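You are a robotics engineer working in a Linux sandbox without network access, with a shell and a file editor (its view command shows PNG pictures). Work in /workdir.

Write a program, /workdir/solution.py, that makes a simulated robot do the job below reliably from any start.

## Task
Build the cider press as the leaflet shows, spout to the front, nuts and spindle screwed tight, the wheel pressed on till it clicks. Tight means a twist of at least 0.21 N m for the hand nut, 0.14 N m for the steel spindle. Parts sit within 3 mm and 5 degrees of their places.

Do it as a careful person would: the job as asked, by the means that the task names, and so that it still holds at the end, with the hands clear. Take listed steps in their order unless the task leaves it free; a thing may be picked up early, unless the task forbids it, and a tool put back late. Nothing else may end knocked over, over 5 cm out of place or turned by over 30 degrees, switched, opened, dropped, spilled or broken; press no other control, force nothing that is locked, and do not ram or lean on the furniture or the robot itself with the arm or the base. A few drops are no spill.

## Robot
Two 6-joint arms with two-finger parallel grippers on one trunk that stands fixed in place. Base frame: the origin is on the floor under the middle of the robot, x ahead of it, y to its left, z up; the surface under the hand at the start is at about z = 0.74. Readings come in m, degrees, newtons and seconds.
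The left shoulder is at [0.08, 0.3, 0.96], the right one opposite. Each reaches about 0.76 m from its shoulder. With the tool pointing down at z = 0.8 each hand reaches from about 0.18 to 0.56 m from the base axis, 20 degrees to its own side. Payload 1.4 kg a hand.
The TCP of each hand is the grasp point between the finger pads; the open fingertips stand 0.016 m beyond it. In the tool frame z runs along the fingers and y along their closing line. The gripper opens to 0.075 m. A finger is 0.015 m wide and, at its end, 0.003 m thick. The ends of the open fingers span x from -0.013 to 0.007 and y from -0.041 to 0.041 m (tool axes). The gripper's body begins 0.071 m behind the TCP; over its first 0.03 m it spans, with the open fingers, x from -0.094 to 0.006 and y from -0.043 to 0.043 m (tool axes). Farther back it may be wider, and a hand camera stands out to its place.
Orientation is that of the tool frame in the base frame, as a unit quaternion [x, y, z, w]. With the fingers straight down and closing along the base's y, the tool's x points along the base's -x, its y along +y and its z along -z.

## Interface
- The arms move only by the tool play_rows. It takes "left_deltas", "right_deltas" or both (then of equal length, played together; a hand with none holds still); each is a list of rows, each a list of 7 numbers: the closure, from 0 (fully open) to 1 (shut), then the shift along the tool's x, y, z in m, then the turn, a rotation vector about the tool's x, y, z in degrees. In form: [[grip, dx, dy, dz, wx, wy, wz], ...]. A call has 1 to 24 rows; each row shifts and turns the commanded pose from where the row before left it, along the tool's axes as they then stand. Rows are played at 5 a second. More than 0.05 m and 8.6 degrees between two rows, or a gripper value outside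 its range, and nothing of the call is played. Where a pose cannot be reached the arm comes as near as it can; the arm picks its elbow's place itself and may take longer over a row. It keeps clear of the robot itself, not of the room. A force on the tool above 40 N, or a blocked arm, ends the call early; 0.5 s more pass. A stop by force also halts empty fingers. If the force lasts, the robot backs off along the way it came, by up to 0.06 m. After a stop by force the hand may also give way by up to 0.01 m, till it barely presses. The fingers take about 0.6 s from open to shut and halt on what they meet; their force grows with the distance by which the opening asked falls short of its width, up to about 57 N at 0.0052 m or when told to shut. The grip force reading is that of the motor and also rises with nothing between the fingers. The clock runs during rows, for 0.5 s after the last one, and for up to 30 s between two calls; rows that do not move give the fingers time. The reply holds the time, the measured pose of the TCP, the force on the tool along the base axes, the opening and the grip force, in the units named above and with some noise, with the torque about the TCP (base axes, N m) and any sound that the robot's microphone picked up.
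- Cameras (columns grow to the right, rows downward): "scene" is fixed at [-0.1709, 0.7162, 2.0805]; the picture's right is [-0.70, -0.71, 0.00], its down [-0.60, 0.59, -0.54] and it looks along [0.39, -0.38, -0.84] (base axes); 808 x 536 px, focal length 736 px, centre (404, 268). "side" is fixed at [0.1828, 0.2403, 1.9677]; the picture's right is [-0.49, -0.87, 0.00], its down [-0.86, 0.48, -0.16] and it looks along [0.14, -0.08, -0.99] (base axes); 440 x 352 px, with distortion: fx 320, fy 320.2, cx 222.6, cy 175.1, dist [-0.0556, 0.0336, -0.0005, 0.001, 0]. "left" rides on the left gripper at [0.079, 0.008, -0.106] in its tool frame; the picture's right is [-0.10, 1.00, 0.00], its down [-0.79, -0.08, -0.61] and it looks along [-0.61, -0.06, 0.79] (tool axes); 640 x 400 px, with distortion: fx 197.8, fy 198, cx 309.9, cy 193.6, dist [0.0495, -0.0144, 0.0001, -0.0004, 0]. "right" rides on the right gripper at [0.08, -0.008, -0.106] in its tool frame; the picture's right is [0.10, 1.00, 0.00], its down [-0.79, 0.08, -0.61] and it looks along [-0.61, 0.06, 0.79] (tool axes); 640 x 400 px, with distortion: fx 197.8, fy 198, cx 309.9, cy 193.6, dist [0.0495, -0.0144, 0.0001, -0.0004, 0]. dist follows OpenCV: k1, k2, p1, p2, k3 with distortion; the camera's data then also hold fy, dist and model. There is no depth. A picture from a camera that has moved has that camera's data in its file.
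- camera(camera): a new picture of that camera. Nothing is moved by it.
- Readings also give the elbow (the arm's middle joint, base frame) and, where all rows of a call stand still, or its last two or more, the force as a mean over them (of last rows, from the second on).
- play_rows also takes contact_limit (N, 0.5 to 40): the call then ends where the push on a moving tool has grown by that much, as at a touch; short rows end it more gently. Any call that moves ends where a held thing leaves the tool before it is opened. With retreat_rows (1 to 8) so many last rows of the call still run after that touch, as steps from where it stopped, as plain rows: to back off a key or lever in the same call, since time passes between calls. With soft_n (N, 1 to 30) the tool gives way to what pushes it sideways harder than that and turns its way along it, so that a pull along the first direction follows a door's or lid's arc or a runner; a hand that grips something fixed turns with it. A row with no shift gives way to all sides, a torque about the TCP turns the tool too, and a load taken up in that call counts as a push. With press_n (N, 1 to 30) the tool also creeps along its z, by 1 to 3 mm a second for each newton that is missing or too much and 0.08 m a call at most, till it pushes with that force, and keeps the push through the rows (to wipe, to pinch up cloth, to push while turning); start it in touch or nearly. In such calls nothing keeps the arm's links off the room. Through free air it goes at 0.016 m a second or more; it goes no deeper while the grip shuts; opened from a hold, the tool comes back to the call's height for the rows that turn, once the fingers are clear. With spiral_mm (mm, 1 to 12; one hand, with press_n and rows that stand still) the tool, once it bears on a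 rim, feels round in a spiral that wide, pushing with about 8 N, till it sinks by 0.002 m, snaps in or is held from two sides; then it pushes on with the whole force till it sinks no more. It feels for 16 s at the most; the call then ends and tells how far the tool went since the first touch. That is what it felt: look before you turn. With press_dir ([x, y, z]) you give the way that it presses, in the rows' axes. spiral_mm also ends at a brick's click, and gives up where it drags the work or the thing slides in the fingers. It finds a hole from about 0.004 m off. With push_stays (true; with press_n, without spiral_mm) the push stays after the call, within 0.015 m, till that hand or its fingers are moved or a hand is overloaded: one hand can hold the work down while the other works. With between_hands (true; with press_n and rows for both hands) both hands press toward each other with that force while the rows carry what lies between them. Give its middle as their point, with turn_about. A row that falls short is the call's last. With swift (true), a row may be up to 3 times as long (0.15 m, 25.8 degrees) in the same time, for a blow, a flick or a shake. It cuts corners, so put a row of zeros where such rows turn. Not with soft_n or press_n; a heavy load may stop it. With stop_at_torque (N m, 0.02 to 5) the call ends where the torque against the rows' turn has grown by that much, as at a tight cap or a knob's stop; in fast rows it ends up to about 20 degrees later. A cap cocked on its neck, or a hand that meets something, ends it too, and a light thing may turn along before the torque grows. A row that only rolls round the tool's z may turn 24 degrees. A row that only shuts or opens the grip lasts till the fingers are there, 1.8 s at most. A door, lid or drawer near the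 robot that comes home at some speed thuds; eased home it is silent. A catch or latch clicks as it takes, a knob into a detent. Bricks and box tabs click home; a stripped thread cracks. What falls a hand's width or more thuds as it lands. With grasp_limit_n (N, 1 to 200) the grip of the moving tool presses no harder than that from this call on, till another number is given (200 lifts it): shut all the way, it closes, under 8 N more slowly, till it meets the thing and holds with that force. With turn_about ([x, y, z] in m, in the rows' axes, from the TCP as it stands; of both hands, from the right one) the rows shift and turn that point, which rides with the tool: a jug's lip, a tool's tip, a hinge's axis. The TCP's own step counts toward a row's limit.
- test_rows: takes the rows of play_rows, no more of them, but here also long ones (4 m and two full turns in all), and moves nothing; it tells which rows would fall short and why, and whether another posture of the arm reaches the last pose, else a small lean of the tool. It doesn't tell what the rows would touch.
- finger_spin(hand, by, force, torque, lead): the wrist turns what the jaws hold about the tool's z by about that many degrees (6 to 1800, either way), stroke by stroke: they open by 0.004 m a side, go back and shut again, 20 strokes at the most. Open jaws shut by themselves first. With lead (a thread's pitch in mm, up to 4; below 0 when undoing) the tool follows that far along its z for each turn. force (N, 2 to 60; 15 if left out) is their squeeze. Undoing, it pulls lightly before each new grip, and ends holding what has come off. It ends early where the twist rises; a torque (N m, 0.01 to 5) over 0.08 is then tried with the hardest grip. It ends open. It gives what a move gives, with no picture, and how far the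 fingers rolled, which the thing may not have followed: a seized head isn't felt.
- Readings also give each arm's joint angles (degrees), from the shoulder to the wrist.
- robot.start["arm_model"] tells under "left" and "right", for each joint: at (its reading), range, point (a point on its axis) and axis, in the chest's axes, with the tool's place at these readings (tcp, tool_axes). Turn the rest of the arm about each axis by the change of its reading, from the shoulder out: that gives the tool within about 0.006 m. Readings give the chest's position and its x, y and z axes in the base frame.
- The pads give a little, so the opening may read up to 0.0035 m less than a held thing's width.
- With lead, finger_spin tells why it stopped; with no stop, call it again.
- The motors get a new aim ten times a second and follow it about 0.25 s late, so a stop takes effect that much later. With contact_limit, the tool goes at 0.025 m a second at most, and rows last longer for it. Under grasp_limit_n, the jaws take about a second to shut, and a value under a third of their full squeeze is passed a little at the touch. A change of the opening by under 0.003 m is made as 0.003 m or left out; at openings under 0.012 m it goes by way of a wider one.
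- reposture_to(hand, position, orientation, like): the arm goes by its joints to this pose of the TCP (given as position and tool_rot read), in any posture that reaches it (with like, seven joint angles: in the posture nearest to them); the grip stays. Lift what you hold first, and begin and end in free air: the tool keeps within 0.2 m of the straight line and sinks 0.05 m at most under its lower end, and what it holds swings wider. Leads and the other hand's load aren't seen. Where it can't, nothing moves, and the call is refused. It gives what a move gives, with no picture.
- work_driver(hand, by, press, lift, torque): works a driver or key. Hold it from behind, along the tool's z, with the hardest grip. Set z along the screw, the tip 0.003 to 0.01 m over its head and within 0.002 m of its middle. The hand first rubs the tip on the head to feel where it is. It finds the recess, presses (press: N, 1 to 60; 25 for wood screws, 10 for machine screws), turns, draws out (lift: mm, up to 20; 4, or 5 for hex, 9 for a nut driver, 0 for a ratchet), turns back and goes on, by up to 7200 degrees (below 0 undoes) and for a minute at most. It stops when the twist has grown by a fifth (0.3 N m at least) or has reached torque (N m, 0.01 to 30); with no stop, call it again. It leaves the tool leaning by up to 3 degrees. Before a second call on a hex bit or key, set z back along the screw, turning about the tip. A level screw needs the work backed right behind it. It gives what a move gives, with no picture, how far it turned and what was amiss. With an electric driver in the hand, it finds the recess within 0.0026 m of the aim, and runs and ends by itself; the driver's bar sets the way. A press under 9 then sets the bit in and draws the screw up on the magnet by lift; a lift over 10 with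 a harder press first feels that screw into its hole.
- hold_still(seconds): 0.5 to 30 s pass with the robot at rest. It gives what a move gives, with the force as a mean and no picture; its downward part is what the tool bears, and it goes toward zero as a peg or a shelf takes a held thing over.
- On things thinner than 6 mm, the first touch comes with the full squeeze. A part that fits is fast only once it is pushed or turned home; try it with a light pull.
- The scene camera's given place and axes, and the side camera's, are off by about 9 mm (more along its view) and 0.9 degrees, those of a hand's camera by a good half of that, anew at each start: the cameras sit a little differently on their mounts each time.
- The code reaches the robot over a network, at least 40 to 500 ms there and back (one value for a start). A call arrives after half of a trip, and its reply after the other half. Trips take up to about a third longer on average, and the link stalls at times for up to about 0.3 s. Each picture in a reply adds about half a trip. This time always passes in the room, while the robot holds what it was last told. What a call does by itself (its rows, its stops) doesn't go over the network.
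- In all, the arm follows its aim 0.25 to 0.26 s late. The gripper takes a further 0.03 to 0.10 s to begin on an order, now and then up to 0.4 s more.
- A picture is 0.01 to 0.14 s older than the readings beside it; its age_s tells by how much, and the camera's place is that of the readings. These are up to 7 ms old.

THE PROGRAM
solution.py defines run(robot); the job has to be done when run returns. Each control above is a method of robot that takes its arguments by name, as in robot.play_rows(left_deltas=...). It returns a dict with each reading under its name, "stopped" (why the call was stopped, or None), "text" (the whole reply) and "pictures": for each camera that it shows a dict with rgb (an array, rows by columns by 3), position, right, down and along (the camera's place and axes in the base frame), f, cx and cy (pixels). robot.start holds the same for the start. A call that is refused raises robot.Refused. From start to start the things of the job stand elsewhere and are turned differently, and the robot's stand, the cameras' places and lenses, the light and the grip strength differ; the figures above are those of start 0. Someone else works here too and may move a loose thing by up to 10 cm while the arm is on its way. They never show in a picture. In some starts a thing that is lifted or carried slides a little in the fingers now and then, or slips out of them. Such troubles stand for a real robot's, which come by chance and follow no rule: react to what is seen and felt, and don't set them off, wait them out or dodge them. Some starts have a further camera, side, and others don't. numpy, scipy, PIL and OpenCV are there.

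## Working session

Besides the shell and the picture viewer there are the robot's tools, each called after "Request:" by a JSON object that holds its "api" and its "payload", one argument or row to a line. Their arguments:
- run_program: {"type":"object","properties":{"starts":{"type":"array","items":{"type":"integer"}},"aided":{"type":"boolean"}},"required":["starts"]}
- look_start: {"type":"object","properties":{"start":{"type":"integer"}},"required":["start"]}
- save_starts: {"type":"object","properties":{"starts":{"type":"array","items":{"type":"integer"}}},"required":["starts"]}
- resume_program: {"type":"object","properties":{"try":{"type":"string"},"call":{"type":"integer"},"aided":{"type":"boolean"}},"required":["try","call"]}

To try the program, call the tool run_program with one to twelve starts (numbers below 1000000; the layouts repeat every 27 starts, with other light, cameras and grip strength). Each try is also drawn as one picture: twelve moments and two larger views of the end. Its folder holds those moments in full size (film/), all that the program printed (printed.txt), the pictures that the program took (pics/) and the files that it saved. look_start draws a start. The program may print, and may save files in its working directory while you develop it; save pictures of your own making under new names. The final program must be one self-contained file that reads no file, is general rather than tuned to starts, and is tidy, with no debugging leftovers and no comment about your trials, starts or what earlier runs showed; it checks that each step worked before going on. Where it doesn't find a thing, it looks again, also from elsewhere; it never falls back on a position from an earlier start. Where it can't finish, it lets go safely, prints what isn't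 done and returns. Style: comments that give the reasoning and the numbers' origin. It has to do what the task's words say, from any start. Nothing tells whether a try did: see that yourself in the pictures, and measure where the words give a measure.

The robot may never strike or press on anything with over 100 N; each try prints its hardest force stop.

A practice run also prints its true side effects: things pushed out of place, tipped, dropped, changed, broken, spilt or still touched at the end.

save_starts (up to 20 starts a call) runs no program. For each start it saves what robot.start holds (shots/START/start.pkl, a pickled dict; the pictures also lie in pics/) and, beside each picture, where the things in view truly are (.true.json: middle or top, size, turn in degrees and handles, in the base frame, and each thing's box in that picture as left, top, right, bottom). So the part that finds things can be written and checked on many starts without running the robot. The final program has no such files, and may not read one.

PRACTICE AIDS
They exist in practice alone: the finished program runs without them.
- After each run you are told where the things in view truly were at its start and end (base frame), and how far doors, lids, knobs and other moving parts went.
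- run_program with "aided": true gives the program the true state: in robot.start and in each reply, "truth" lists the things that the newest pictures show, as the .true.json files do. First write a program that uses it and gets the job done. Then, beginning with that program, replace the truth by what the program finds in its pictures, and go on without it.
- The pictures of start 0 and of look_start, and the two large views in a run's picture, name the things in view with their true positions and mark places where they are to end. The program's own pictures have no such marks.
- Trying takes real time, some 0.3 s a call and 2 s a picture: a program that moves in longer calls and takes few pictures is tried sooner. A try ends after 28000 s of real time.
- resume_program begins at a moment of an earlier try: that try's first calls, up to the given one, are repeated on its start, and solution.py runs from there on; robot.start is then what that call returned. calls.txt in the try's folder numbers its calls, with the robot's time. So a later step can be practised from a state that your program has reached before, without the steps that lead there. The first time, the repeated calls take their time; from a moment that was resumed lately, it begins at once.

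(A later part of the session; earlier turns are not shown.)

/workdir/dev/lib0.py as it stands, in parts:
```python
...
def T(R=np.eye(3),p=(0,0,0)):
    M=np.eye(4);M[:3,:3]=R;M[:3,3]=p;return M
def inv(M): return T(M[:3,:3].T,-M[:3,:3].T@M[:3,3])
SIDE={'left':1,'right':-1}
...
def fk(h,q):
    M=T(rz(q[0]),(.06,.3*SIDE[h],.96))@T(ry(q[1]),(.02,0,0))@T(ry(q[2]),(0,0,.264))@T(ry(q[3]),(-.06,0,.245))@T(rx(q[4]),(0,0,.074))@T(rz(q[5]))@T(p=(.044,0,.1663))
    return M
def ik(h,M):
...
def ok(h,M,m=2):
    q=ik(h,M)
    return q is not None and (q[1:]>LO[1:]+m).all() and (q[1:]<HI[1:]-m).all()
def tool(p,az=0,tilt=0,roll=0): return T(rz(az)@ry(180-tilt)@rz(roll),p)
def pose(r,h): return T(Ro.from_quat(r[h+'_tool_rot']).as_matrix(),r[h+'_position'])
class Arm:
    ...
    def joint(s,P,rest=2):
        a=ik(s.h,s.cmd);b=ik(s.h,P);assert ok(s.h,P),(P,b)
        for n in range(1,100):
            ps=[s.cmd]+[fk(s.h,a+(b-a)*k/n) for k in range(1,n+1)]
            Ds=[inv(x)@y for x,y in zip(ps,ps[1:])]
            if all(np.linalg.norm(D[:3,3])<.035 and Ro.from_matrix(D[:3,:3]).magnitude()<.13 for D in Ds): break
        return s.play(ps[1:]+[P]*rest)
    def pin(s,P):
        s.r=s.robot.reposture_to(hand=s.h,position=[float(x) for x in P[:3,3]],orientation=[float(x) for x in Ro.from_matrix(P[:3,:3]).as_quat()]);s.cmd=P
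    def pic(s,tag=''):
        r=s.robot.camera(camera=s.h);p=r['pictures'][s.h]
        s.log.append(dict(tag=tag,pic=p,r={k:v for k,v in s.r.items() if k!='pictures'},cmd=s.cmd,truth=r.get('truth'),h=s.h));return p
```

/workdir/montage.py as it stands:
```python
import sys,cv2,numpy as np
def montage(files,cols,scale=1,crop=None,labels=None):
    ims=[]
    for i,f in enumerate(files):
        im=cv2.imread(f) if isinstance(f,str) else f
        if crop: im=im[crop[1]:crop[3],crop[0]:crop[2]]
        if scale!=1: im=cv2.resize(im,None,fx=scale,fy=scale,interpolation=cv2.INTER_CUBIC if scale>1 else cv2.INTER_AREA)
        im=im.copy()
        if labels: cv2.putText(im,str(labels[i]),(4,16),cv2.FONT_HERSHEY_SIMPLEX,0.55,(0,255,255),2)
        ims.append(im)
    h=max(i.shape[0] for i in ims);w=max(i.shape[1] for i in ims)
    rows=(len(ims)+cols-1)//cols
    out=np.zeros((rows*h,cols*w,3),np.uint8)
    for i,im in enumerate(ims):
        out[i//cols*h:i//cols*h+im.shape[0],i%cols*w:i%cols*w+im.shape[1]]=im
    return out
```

View /workdir/tmp/a.png

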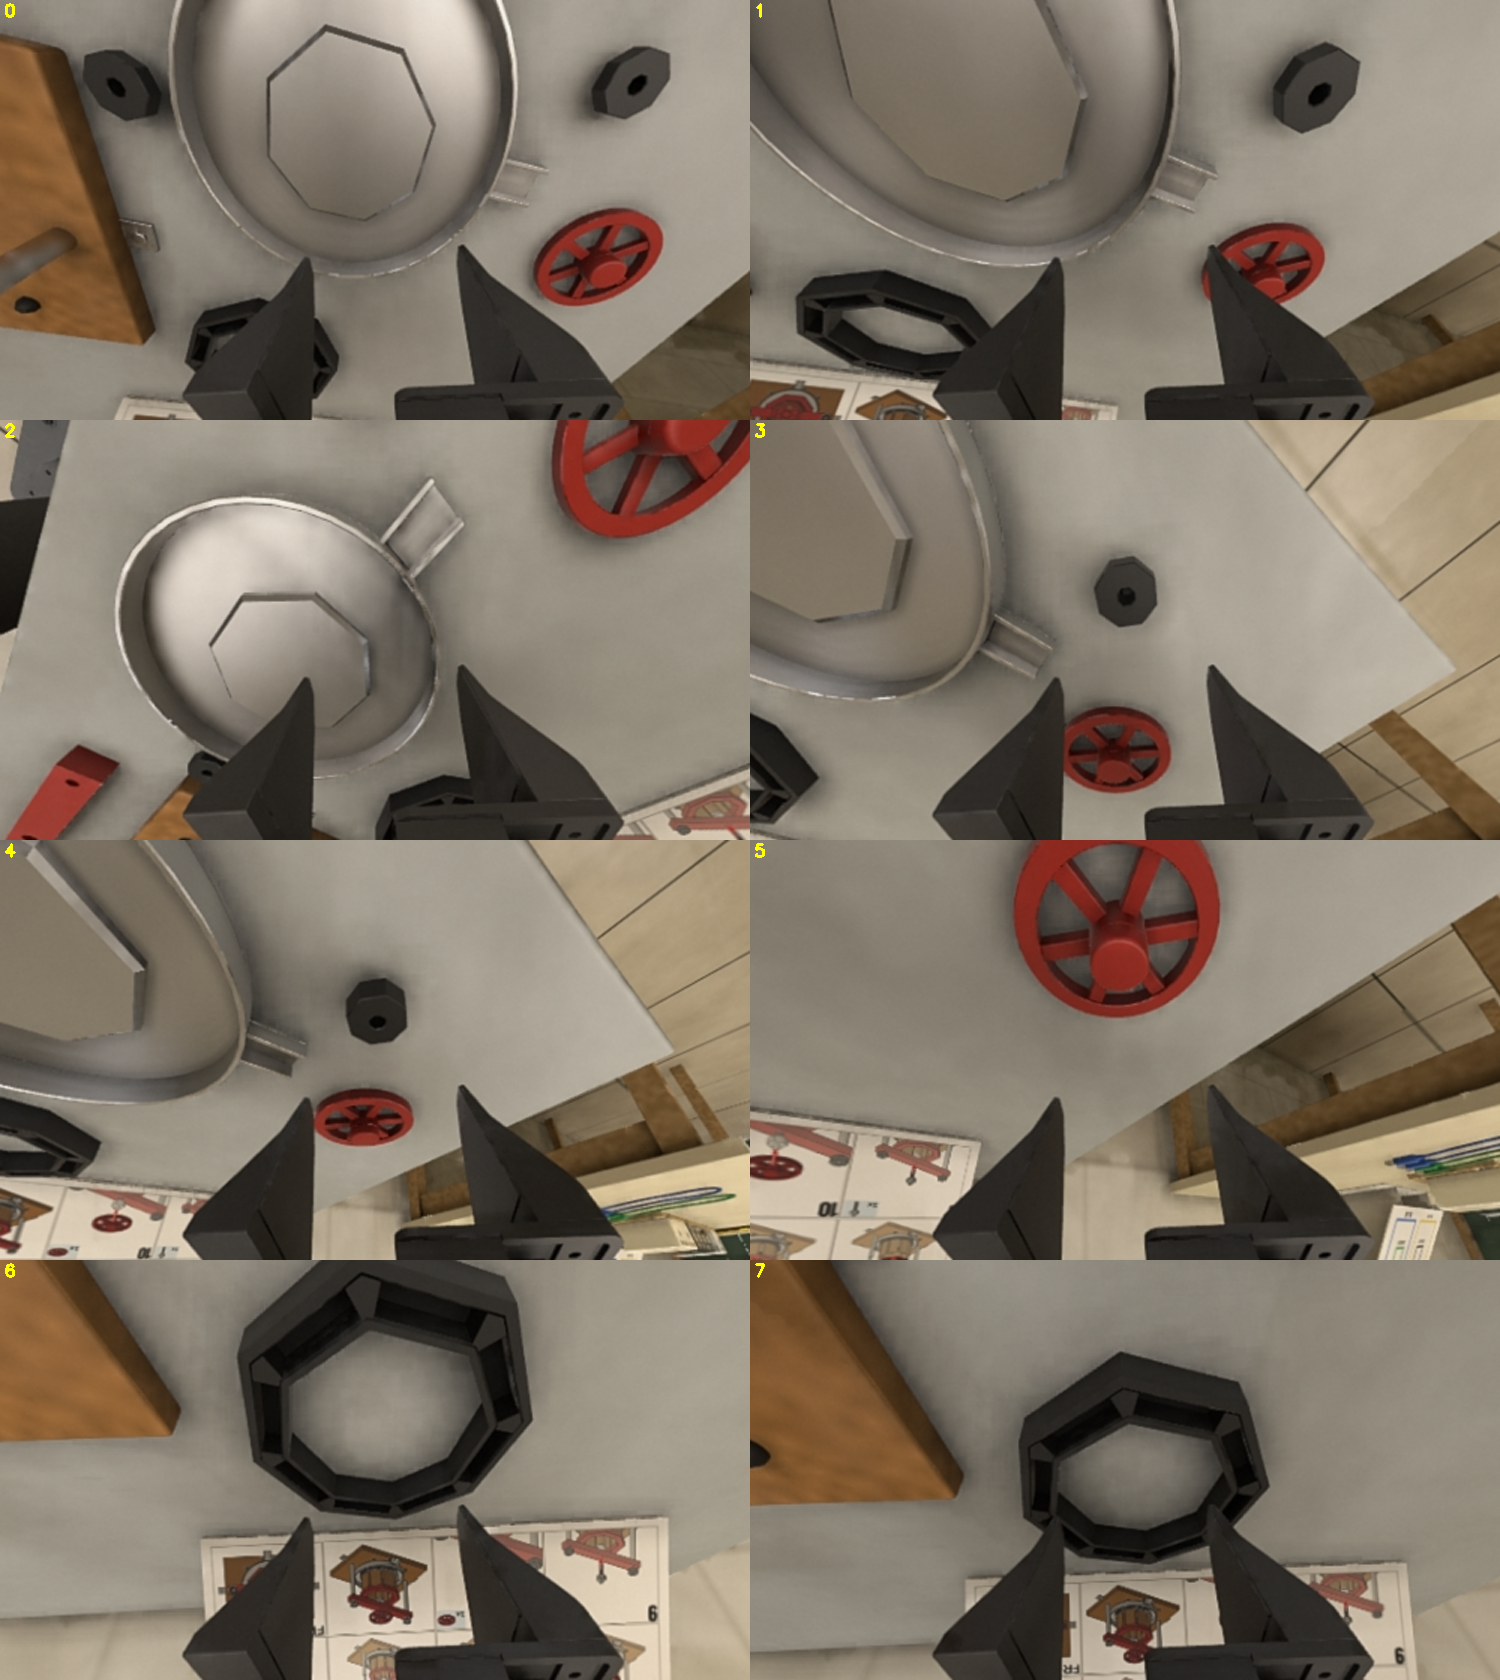

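View /workdir/tmp/b.png

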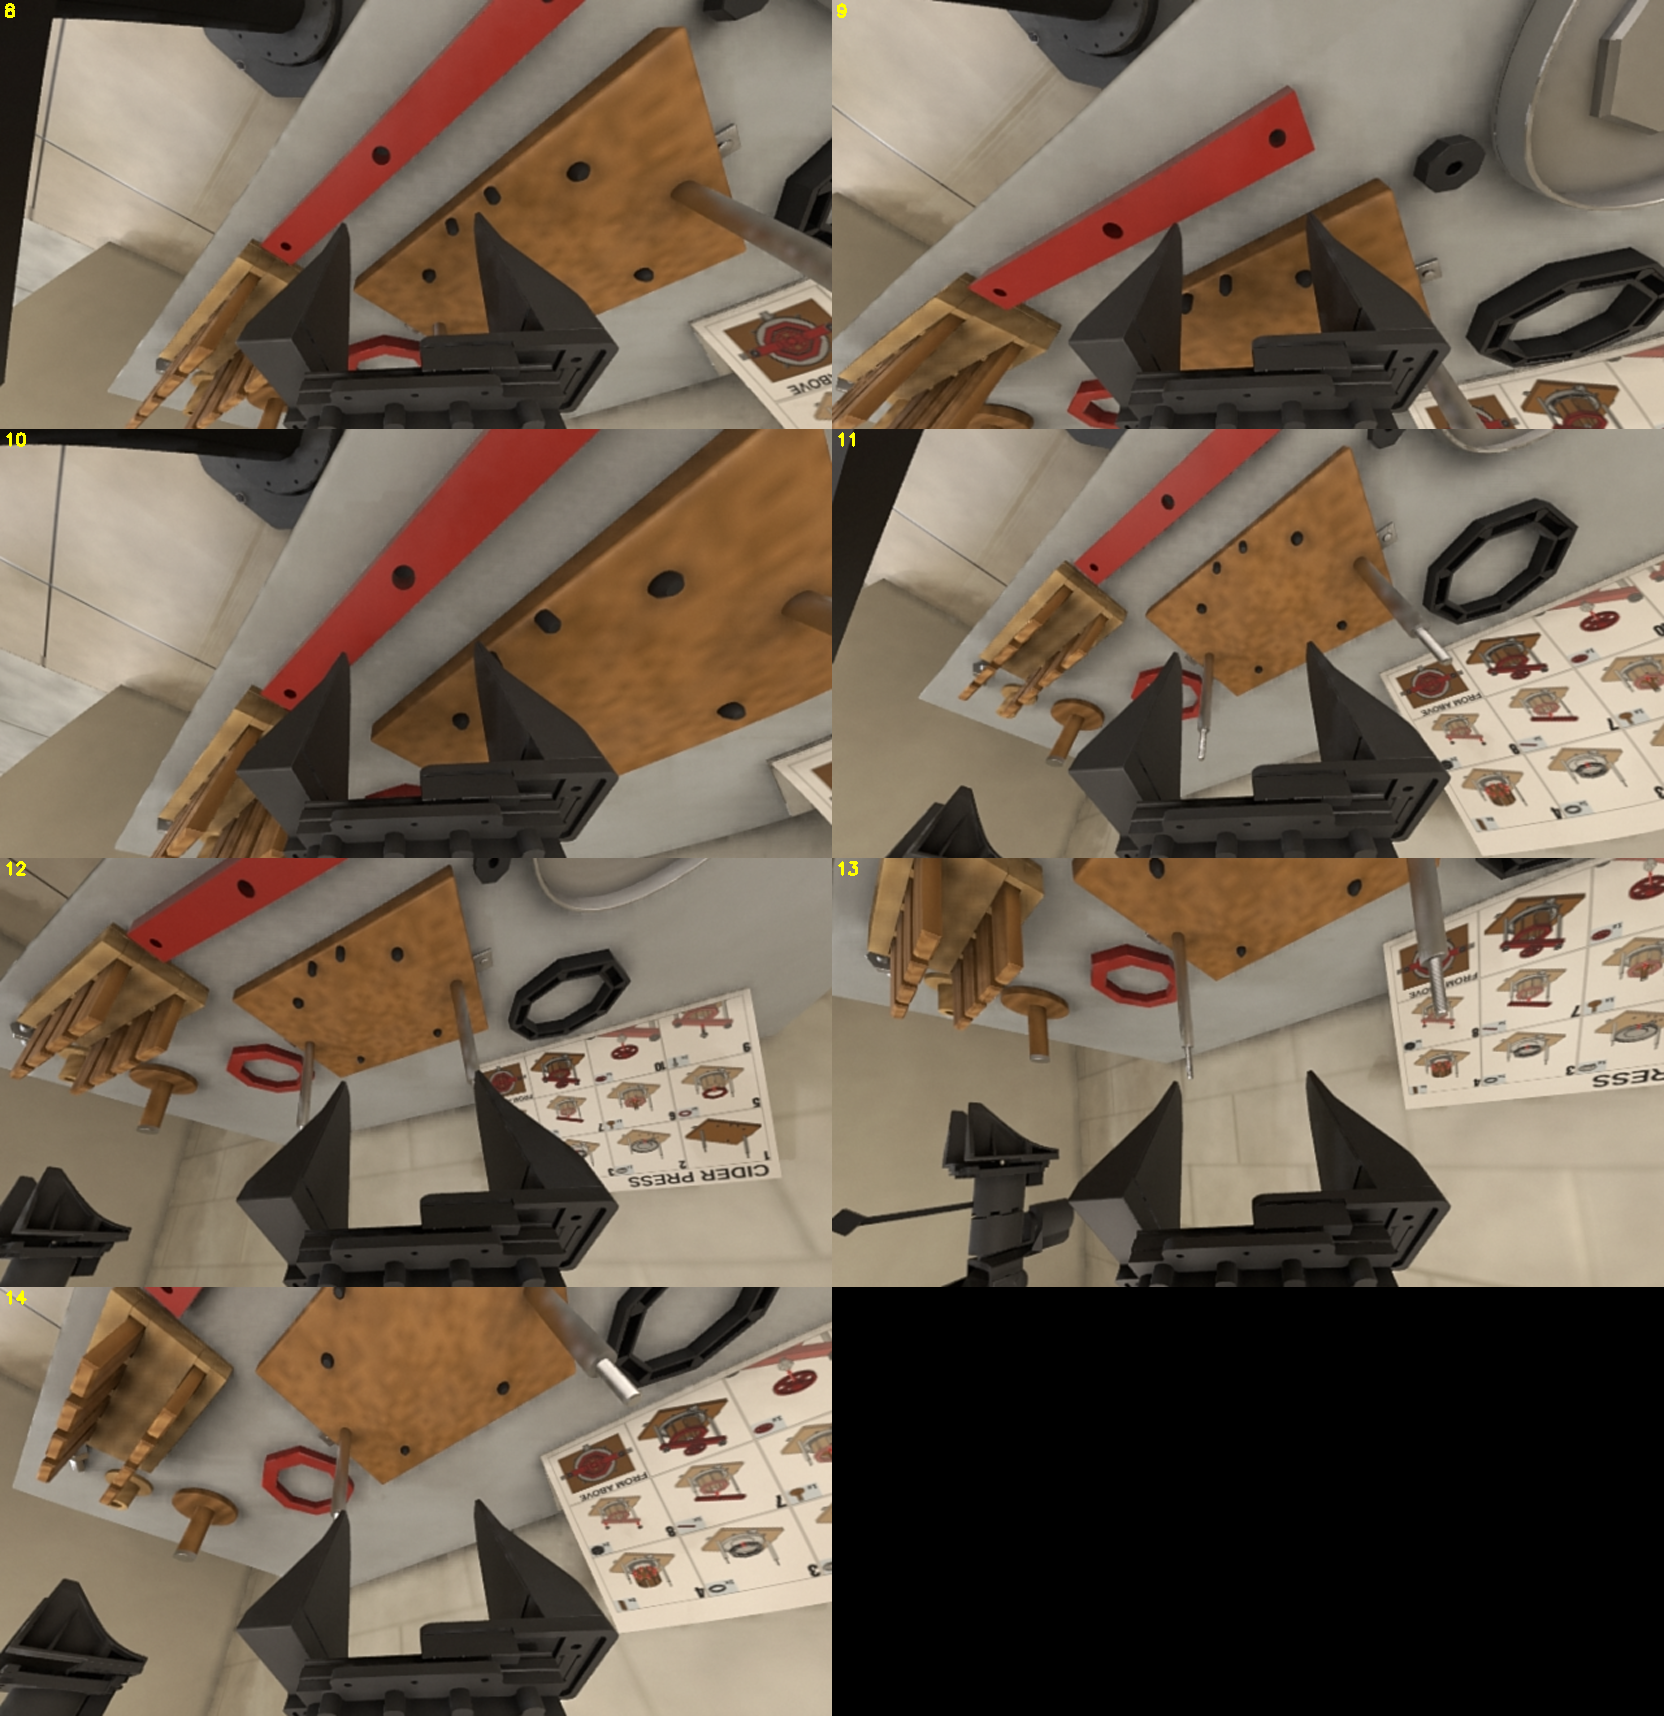

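```bash
cd /workdir; python3 -c "
from montage import *
import glob,pickle
L,R,st=pickle.load(open('runs/006_start0/log.pkl','rb'))
print([x['tag'] for x in L],[x['tag'] for x in R])
cv2.imwrite('tmp/a.png',montage([x['pic']['rgb'][...,::-1] for x in R[:8]],2,1.45,crop=(40,0,600,280),labels=range(8)))
"; cat > /tmp/q.py <<'E'
import sys;sys.path.insert(0,'/workdir/dev')
from lib0 import *
np.set_printoptions(precision=1,suppress=True,linewidth=200)
L,R,st=pickle.load(open('/workdir/runs/006_start0/log.pkl','rb'))
c0=st[0][0][:3,3]
for i,(c,p,q,f,t) in enumerate(st):
    if i%2==0 or i>118: print(i,(c[:3,3]-c0)*1e3,(np.array(p)-c0)*1e3,q-ik('left',c),f)
E
python3 /tmp/q.py
```

```text
['pan', 'pan', 'pan', 'nut', 'nut', 'wheel', 'ring', 'ring', 'beam', 'beam', 'beam', 'base', 'base', 'base', 'base', 'grip', 'grip', 'grip'] ['spindle', 'holder', 'rack', 'ram', 'hoop', 'hoop', 'base', 'base', 'grip', 'grip', 'grip']
0 [0. 0. 0.] [-2.9  0.2 -9.6] [ 0.2  1.3 -0.3  0.7  0.5  0.9] [1.9, 0.3, -0.4]
2 [3. 0. 0.] [-2.7  0.  -9.6] [0.3 0.7 0.6 0.5 0.6 0.9] [-0.5, -0.6, 0.2]
4 [6. 0. 0.] [-2.1 -0.4 -9.4] [0.4 0.1 1.4 0.2 0.7 0.9] [-1.1, -0.6, -0.8]
6 [9. 0. 0.] [ 2.5  0.6 -4.1] [ 0.5 -0.5  1.2  0.1  0.7  0.9] [-1.8, -0.1, -0.8]
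8 [12.  0.  0.] [6.8 0.5 0.7] [ 0.4 -1.   1.3 -0.2  0.8  0.9] [-3.0, -0.5, -0.1]
10 [12.  0.  0.] [10.   1.4  3.8] [ 0.4 -0.9  0.6 -0.2  0.8  0.9] [-1.1, -0.3, -0.1]
12 [9. 0. 0.] [9.9 1.4 3.9] [ 0.3 -0.3 -0.3 -0.   0.7  0.8] [-0.5, 0.5, 0.9]
14 [6. 0. 0.] [8.5 1.2 2.3] [ 0.2  0.2 -0.8  0.2  0.7  0.7] [1.3, 0.6, 0.2]
16 [3. 0. 0.] [ 3.3 -0.1 -3.7] [ 0.1  0.8 -0.6  0.5  0.6  0.6] [1.4, 0.5, 0.1]
18 [0. 0. 0.] [ 0.3 -0.3 -6.8] [ 0.1  1.3 -0.9  0.7  0.5  0.5] [2.3, 1.0, -0.3]
20 [-3.  0.  0.] [ -3.1  -1.2 -10.2] [-0.   1.7 -0.9  0.9  0.4  0.3] [2.0, 0.7, 0.4]
22 [-6.  0.  0.] [-7.1 -2.2 -9.9] [-0.1  1.5 -0.4  0.8  0.4  0.2] [2.6, 1.3, 1.1]
24 [-9.  0.  0.] [-8.9 -2.1 -9.2] [-0.2  1.6 -0.8  0.8  0.3  0.1] [3.0, 1.6, -0.3]
26 [-12.   0.   0.] [-12.   -3.2 -10. ] [-0.2  1.6 -0.6  0.8  0.2  0. ] [1.3, 0.5, 0.1]
28 [-15.   0.   0.] [-15.1  -3.1  -9.1] [-0.3  1.5 -0.6  0.8  0.1 -0.1] [2.4, -0.2, 0.6]
30 [-15.   0.   0.] [-16.4  -3.2  -9.7] [-0.3  1.3 -0.2  0.6  0.1 -0.1] [1.3, 0.2, -0.3]
32 [-12.   0.   0.] [-16.4  -3.1  -9.7] [-0.1  0.7  0.6  0.4  0.2  0. ] [0.8, -0.3, -0.7]
34 [-9.  0.  0.] [-16.1  -3.1  -9.6] [0.  0.1 1.4 0.1 0.3 0.1] [-1.4, -0.3, -0.2]
36 [-6.  0.  0.] [-12.1  -2.4  -5.3] [ 0.  -0.5  1.5 -0.1  0.4  0.2] [-1.8, -0.2, -0.7]
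38 [-3.  0.  0.] [-8.2 -1.6 -0.8] [ 0.1 -1.   1.5 -0.3  0.4  0.3] [-2.1, -0.6, 0.6]
40 [-1.5  1.5  0. ] [-5.5 -0.4  2.6] [ 0.  -1.4  1.5 -0.5  0.4  0.2] [-2.9, -1.5, -0.7]
42 [-1.5  4.5  0. ] [-4.3  1.2  3.3] [-0.3 -1.4  1.3 -0.6  0.1 -0.1] [-1.9, -1.1, -0.3]
44 [-1.5  7.5  0. ] [-3.7  3.8  3.1] [-0.4 -1.3  1.3 -0.7 -0.1 -0.3] [-1.5, -1.2, -0.7]
46 [-1.5 10.5  0. ] [-4.   6.4  3.4] [-0.4 -1.4  1.5 -0.6 -0.2 -0.6] [-1.8, -0.8, -0.2]
48 [-1.5 13.5  0. ] [-3.7 10.4  3.5] [-0.3 -1.3  1.4 -0.7 -0.5 -0.7] [-1.6, -0.4, -1.3]
50 [-1.5 13.5  0. ] [-3.9 11.9  3.1] [-0.1 -1.2  1.4 -0.7 -0.5 -0.5] [-1.9, -2.0, -1.1]
52 [-1.5 10.5  0. ] [-3.2 11.2  3. ] [ 0.1 -1.   1.  -0.6 -0.2 -0.2] [-1.0, -0.7, -1.6]
54 [-1.5  7.5  0. ] [-2.9  9.7  3.3] [ 0.2 -0.8  0.6 -0.6  0.   0.1] [-0.6, 0.7, -0.4]
56 [-1.5  4.5  0. ] [-2.1  7.9  3.1] [ 0.4 -0.6  0.3 -0.5  0.1  0.4] [-0.9, -0.1, 0.1]
58 [-1.5  1.5  0. ] [-1.3  5.2  3.4] [ 0.4 -0.4  0.1 -0.4  0.4  0.6] [-0.7, 0.0, 0.6]
60 [-1.5 -1.5  0. ] [-0.1  2.   3.1] [ 0.4 -0.2 -0.2 -0.3  0.6  1. ] [0.4, 0.7, 0.8]
62 [-1.5 -4.5  0. ] [ 0.9 -1.2  3.2] [ 0.5  0.  -0.4 -0.2  0.7  0.9] [1.0, 0.7, 1.3]
64 [-1.5 -7.5  0. ] [ 1.4 -3.9  3. ] [ 0.6  0.2 -0.7 -0.2  1.   0.9] [0.9, 1.3, 0.6]
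66 [ -1.5 -10.5   0. ] [ 1.9 -7.6  2.1] [ 0.5  0.4 -0.7 -0.1  0.9  0.9] [1.5, 0.7, 0.8]
68 [ -1.5 -13.5   0. ] [  1.1 -10.2   0.3] [ 0.6  0.5 -0.7 -0.   0.9  1. ] [1.0, 0.9, 0.4]
70 [ -1.5 -13.5   0. ] [  1.1 -12.3  -0.7] [ 0.3  0.5 -0.6 -0.   0.7  0.8] [0.4, -0.4, 0.7]
72 [ -1.5 -10.5   0. ] [  0.4 -10.9  -0.6] [ 0.1  0.3 -0.2 -0.1  0.6  0.5] [0.8, 0.5, 0.1]
74 [-1.5 -7.5  0. ] [-0.2 -9.8 -0.7] [-0.2  0.1  0.  -0.2  0.4  0.1] [0.8, -0.9, 0.1]
76 [-1.5 -4.5  0. ] [-0.7 -7.6 -0.6] [-0.3 -0.1  0.2 -0.2  0.1 -0.1] [0.0, -0.2, 0.0]
78 [-1.5 -1.5  0. ] [-1.8 -4.4 -0.5] [-0.3 -0.3  0.5 -0.3 -0.  -0.4] [-1.0, -0.2, 0.6]
80 [-1.5  0.   1.5] [-2.2 -2.8 -0.6] [-0.4 -0.3  0.9 -0.7 -0.1 -0.6] [-0.5, -0.4, -0.9]
82 [-1.5  0.   4.5] [-2.6 -2.8 -0.5] [-0.3 -0.1  1.2 -1.1 -0.1 -0.6] [-2.0, -0.4, -1.3]
84 [-1.5  0.   7.5] [-3.4 -3.2  0.3] [-0.3  0.   1.5 -1.1 -0.1 -0.6] [-1.4, -0.8, -0.9]
86 [-1.5  0.  10.5] [-3.1 -2.7  2.2] [-0.3  0.2  1.4 -1.2 -0.1 -0.6] [-1.0, 0.5, -0.2]
88 [-1.5  0.  13.5] [-2.6 -2.4  5.7] [-0.3  0.3  1.2 -1.1 -0.1 -0.6] [-1.3, -0.4, -0.5]
90 [-1.5  0.  13.5] [-3.1 -2.3  6.2] [-0.3  0.3  1.  -0.8 -0.1 -0.6] [-0.7, -1.1, -0.6]
92 [-1.5  0.  10.5] [-3.  -2.1  6.4] [-0.3  0.2  0.5 -0.2 -0.1 -0.6] [-1.0, 0.2, -1.0]
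94 [-1.5  0.   7.5] [-2.9 -1.9  6.3] [-0.2  0.   0.   0.4 -0.1 -0.5] [-0.1, 0.5, 0.2]
96 [-1.5  0.   4.5] [-3.  -1.8  6.2] [-0.2 -0.1 -0.5  1.  -0.1 -0.5] [0.4, -1.0, 0.5]
98 [-1.5  0.   1.5] [-1.  -1.2  6.2] [-0.2 -0.3 -0.7  0.9 -0.1 -0.5] [1.1, -0.3, 2.5]
100 [-1.5  0.  -1.5] [-1.1 -1.1  4.5] [-0.2 -0.5 -0.7  1.  -0.1 -0.5] [1.0, -0.2, 1.7]
102 [-1.5  0.  -4.5] [-0.6 -0.6  3.1] [-0.2 -0.5 -0.8  1.  -0.1 -0.5] [0.6, -0.4, 1.8]
104 [-1.5  0.  -7.5] [-1.  -0.6  0.9] [-0.2 -0.7 -0.7  1.  -0.1 -0.5] [0.5, 0.1, 0.5]
106 [ -1.5   0.  -10.5] [-1.  -0.4 -1.2] [-0.1 -0.9 -0.6  1.  -0.1 -0.5] [1.0, -0.3, 1.1]
108 [ -1.5   0.  -13.5] [-0.6 -0.4 -2.4] [-0.1 -1.1 -0.7  1.  -0.1 -0.5] [0.8, 0.0, 1.1]
110 [ -1.5   0.  -13.5] [-1.  -0.8 -4.3] [-0.2 -1.1 -0.3  0.6 -0.1 -0.5] [-0.4, 0.6, 1.9]
112 [ -1.5   0.  -10.5] [-1.2 -0.7 -4.4] [-0.2 -0.9  0.1 -0.  -0.1 -0.5] [-0.3, -0.4, -0.1]
114 [-1.5  0.  -7.5] [-1.2 -0.5 -4.4] [-0.1 -0.7  0.6 -0.7 -0.1 -0.5] [-0.4, -0.1, -0.2]
116 [-1.5  0.  -4.5] [-1.6 -0.6 -4.4] [-0.1 -0.5  0.9 -1.1 -0.1 -0.5] [-1.0, -1.0, -0.4]
118 [-1.5  0.  -1.5] [-3.5 -1.2 -5.2] [-0.1 -0.4  1.4 -1.1 -0.1 -0.5] [-1.3, -0.9, -0.1]
119 [-1.5  0.   0. ] [-3.8 -1.3 -4.8] [-0.1 -0.3  1.4 -1.1 -0.1 -0.5] [-0.9, -0.4, -1.1]
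120 [-1.5  0.   0. ] [-3.6 -1.3 -4.5] [-0.1 -0.3  1.4 -1.1 -0.1 -0.5] [-0.6, -1.8, -0.4]
121 [-1.5  0.   0. ] [-3.4 -1.2 -4.3] [-0.1 -0.3  1.3 -1.1 -0.1 -0.5] [-2.0, 0.0, -0.9]
122 [-1.5  0.   0. ] [-3.2 -1.1 -4.1] [-0.1 -0.3  1.3 -1.1 -0.1 -0.5] [-0.7, -0.2, -0.9]
123 [-1.5  0.   0. ] [-3.  -0.8 -3.8] [-0.1 -0.3  1.3 -1.1 -0.1 -0.4] [-0.8, -0.9, -0.1]
124 [-1.5  0.   0. ] [-2.8 -0.7 -3.6] [-0.1 -0.3  1.2 -1.1 -0.1 -0.4] [-1.8, -0.2, -0.8]
```

View /workdir/tmp/a.png

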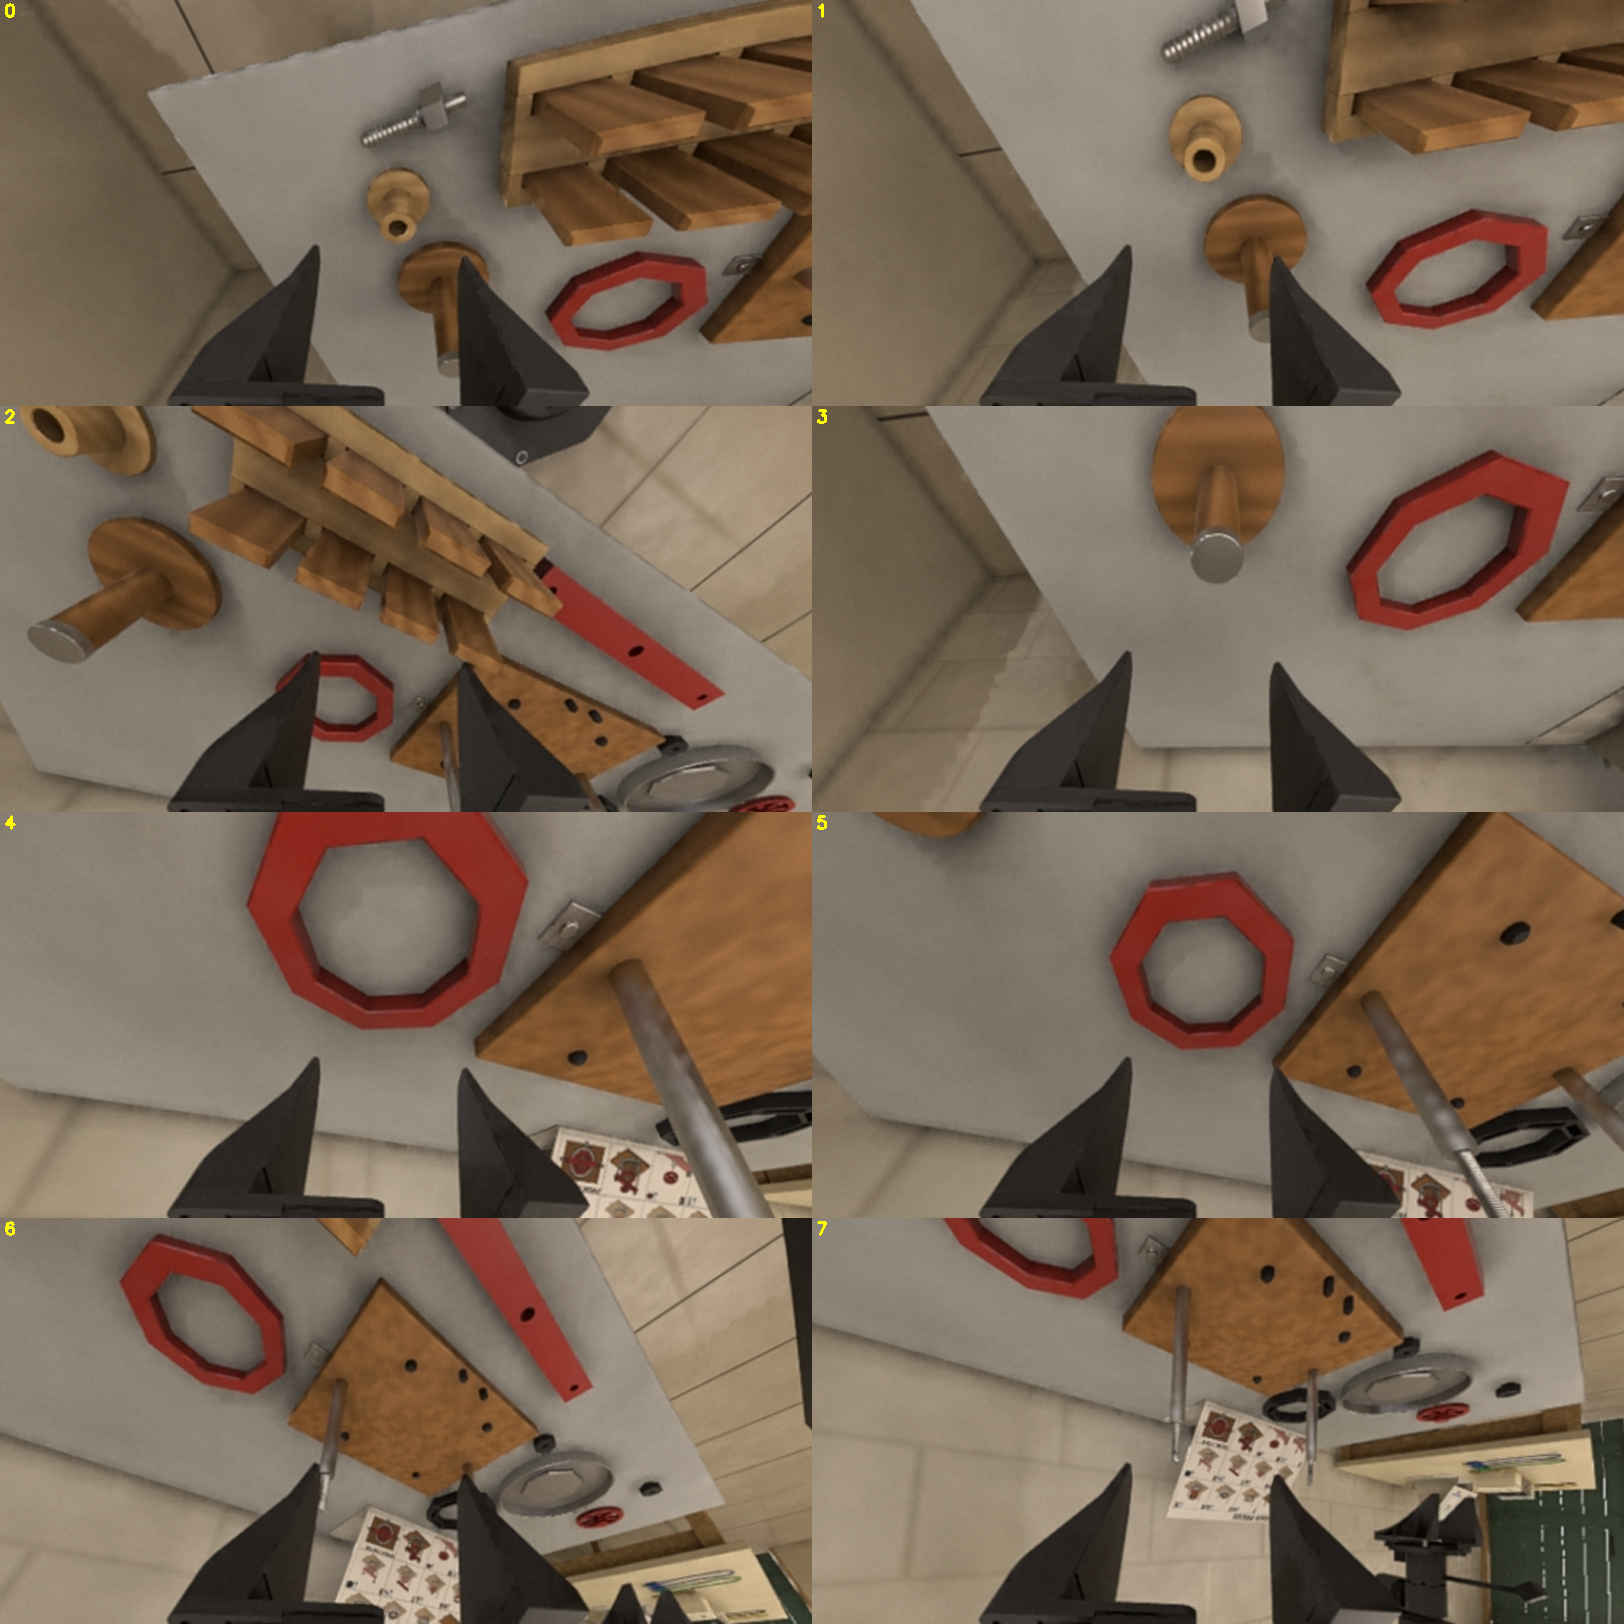

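```bash
cd /workdir
cat > /tmp/q.py <<'E'
import sys;sys.path.insert(0,'/workdir/dev');sys.path.insert(0,'/workdir')
from lib0 import *
from montage import *
L,R,st=pickle.load(open('/workdir/runs/006_start0/log.pkl','rb'))
def ortho(p,z,x0,x1,y0,y1,res=.0007):
    X,Y=np.meshgrid(np.arange(x1,x0,-res),np.arange(y1,y0,-res),indexing='ij')
    P=np.stack([X,Y,X*0+z],-1)-p['position'];c=P@np.array([p['right'],p['down'],p['along']]).T
    x=c[...,0]/c[...,2];y=c[...,1]/c[...,2];r=x*x+y*y;d=p['dist'];k=1+d[0]*r+d[1]*r*r
    u=p['f']*x*k+p['cx'];v=p['fy']*y*k+p['cy'];u[(r>4)|(c[...,2]<0)]=-9
    im=cv2.remap(p['rgb'][...,::-1],u.astype('f'),v.astype('f'),cv2.INTER_CUBIC).copy()
    for g in np.arange(-1,1,.05):
        a=int((x1-g)/res);b=int((y1-g)/res)
        if 0<=a<im.shape[0]: im[a,::4]=255;cv2.putText(im,'%.2f'%g,(0,a),0,.4,(0,255,255))
        if 0<=b<im.shape[1]: im[::4,b]=255;cv2.putText(im,'%.2f'%g,(b,12),0,.4,(0,255,255))
    return im
cv2.imwrite('/workdir/tmp/a.png',montage([ortho(x['pic'],.76,.27,.65,-.12,.28) for x in (L[8],L[11],L[12],R[6],R[7],R[5])],3))
E
python3 /tmp/q.py
```

```text
(no output)
```

View /workdir/tmp/a.png

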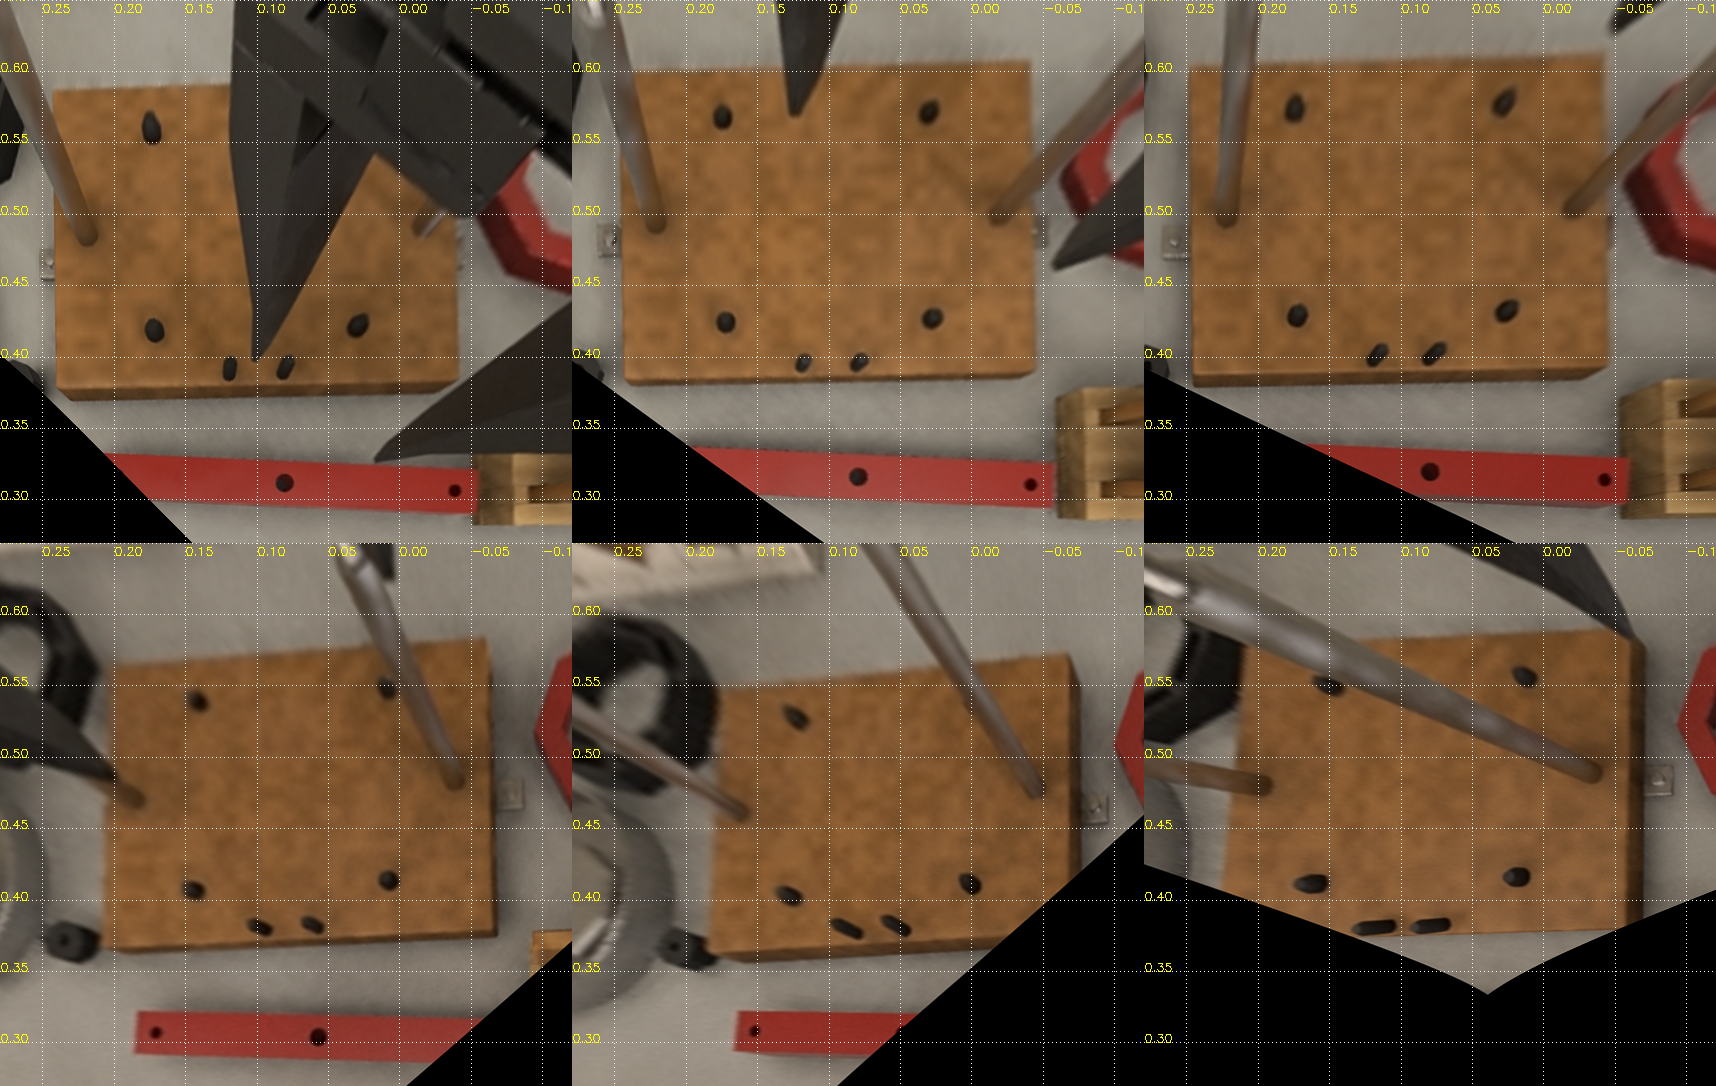

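```bash
cd /workdir; cat > solution.py <<'E'
import sys,time; sys.path.insert(0,'/workdir/dev')
from lib0 import *
PTS=np.array([[0,0,.016,1],[0,.04,.016,1],[0,-.04,.016,1],[-.094,.06,-.07,1],[-.094,-.06,-.07,1],[.11,0,-.09,1],[.09,0,-.13,1],[-.1,0,-.2,1]])
def run(robot):
    t0=time.time()
    rng=np.random.default_rng(1)
    tr={t['name']:t for t in robot.start['truth']}
    B=np.array(tr['juice pan']['centre'])+[.09,-.33,.01]
    L=Arm(robot,'left');R=Arm(robot,'right')
    CAM={}
    for h in SIDE:
        p=robot.start['pictures'][h];CAM[h]=inv(pose(robot.start,h))@T(np.array([p['right'],p['down'],p['along']]).T,p['position'])
    def safe(M):
        P=(PTS@M.T)[:,:3];near=(abs(P[:,0]-B[0])<.11)&(abs(P[:,1]-B[1])<.22)
        return (P[:,2]>np.where(near,.975,.885)).all() and (P[:,0]<B[0]+.12).all() and (P[:,0]>.2).all()
    park={h:tool((.3,.52*SIDE[h],.97),40*SIDE[h]) for h in SIDE}
    for A in (L,R):
        A.pin(T(p=(-.02,0,.09))@A.cmd);A.joint(park[A.h])
    def pathok(A,P):
        a=ik(A.h,A.cmd);b=ik(A.h,P)
        return all(safe(fk(A.h,a+(b-a)*k)) for k in np.linspace(0,1,25))
    for A in (L,R):
        n=0
        while n<22:
            p=B+rng.uniform([-.25,-.3,.13],[.05,.3,.33]);az=np.degrees(np.arctan2(p[1]-.3*SIDE[A.h],p[0]-.06))
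            P=tool(p,az+rng.uniform(-60,60),rng.uniform(-5,75),rng.uniform(-100,100) if n%2 else 0)
            if not ok(A.h,P,5) or not safe(P): continue
            c=inv(P@CAM[A.h])@[*B,1]
            if c[2]<0 or abs(c[0]/c[2])>.8 or not -.7<c[1]/c[2]<-.05: continue
            if not pathok(A,P): continue
            A.joint(P,3);A.pic('cal');n+=1
        while not pathok(A,park[A.h]): A.joint(tool((.36,.2*SIDE[A.h],1.06),-20*SIDE[A.h],30))
        A.joint(park[A.h])
    print('time',time.time()-t0,L.r['t'],R.r['t'])
    if B[0]<.49 and abs(B[1]-.09)<.01:
        # the right camera looks at the left gripper
        PL=tool((.36,.06,1.06),-40,30)
        L.joint(PL)
        for roll,g in ((0,0),(0,1),(-50,0),(-100,0),(50,0),(100,0),(100,1)):
            PL=tool((.36,.06,1.06),-40,30,roll);L.grip=g
            if not ok('left',PL): print('skip',roll);continue
            L.joint(PL,4)
            tgt=(PL@[0,0,-.06,1])[:3];best=None
            for i in range(6000):
                P=tool(tgt+rng.uniform([-.1,-.25,-.1],[.15,-.13,.2]),rng.uniform(30,120),rng.uniform(40,110),rng.uniform(-100,100))
                if not ok('right',P,5) or not safe(P): continue
                c=inv(P@CAM['right'])@[*tgt,1]
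                s=abs(c[0]/c[2])+abs(c[1]/c[2]+.42)+3*c[2]
                if c[2]>0 and (best is None or s<best[0]) and (PTS@P.T)[:,1].max()<-.075: best=(s,P)
            if roll==0 and g==0: R.joint(best[1],3)
            R.pic('gripper');R.log[-1]['other']=L.r
    pickle.dump((L.log,R.log),open('log.pkl','wb'))
E
```

```text
(no output)
```

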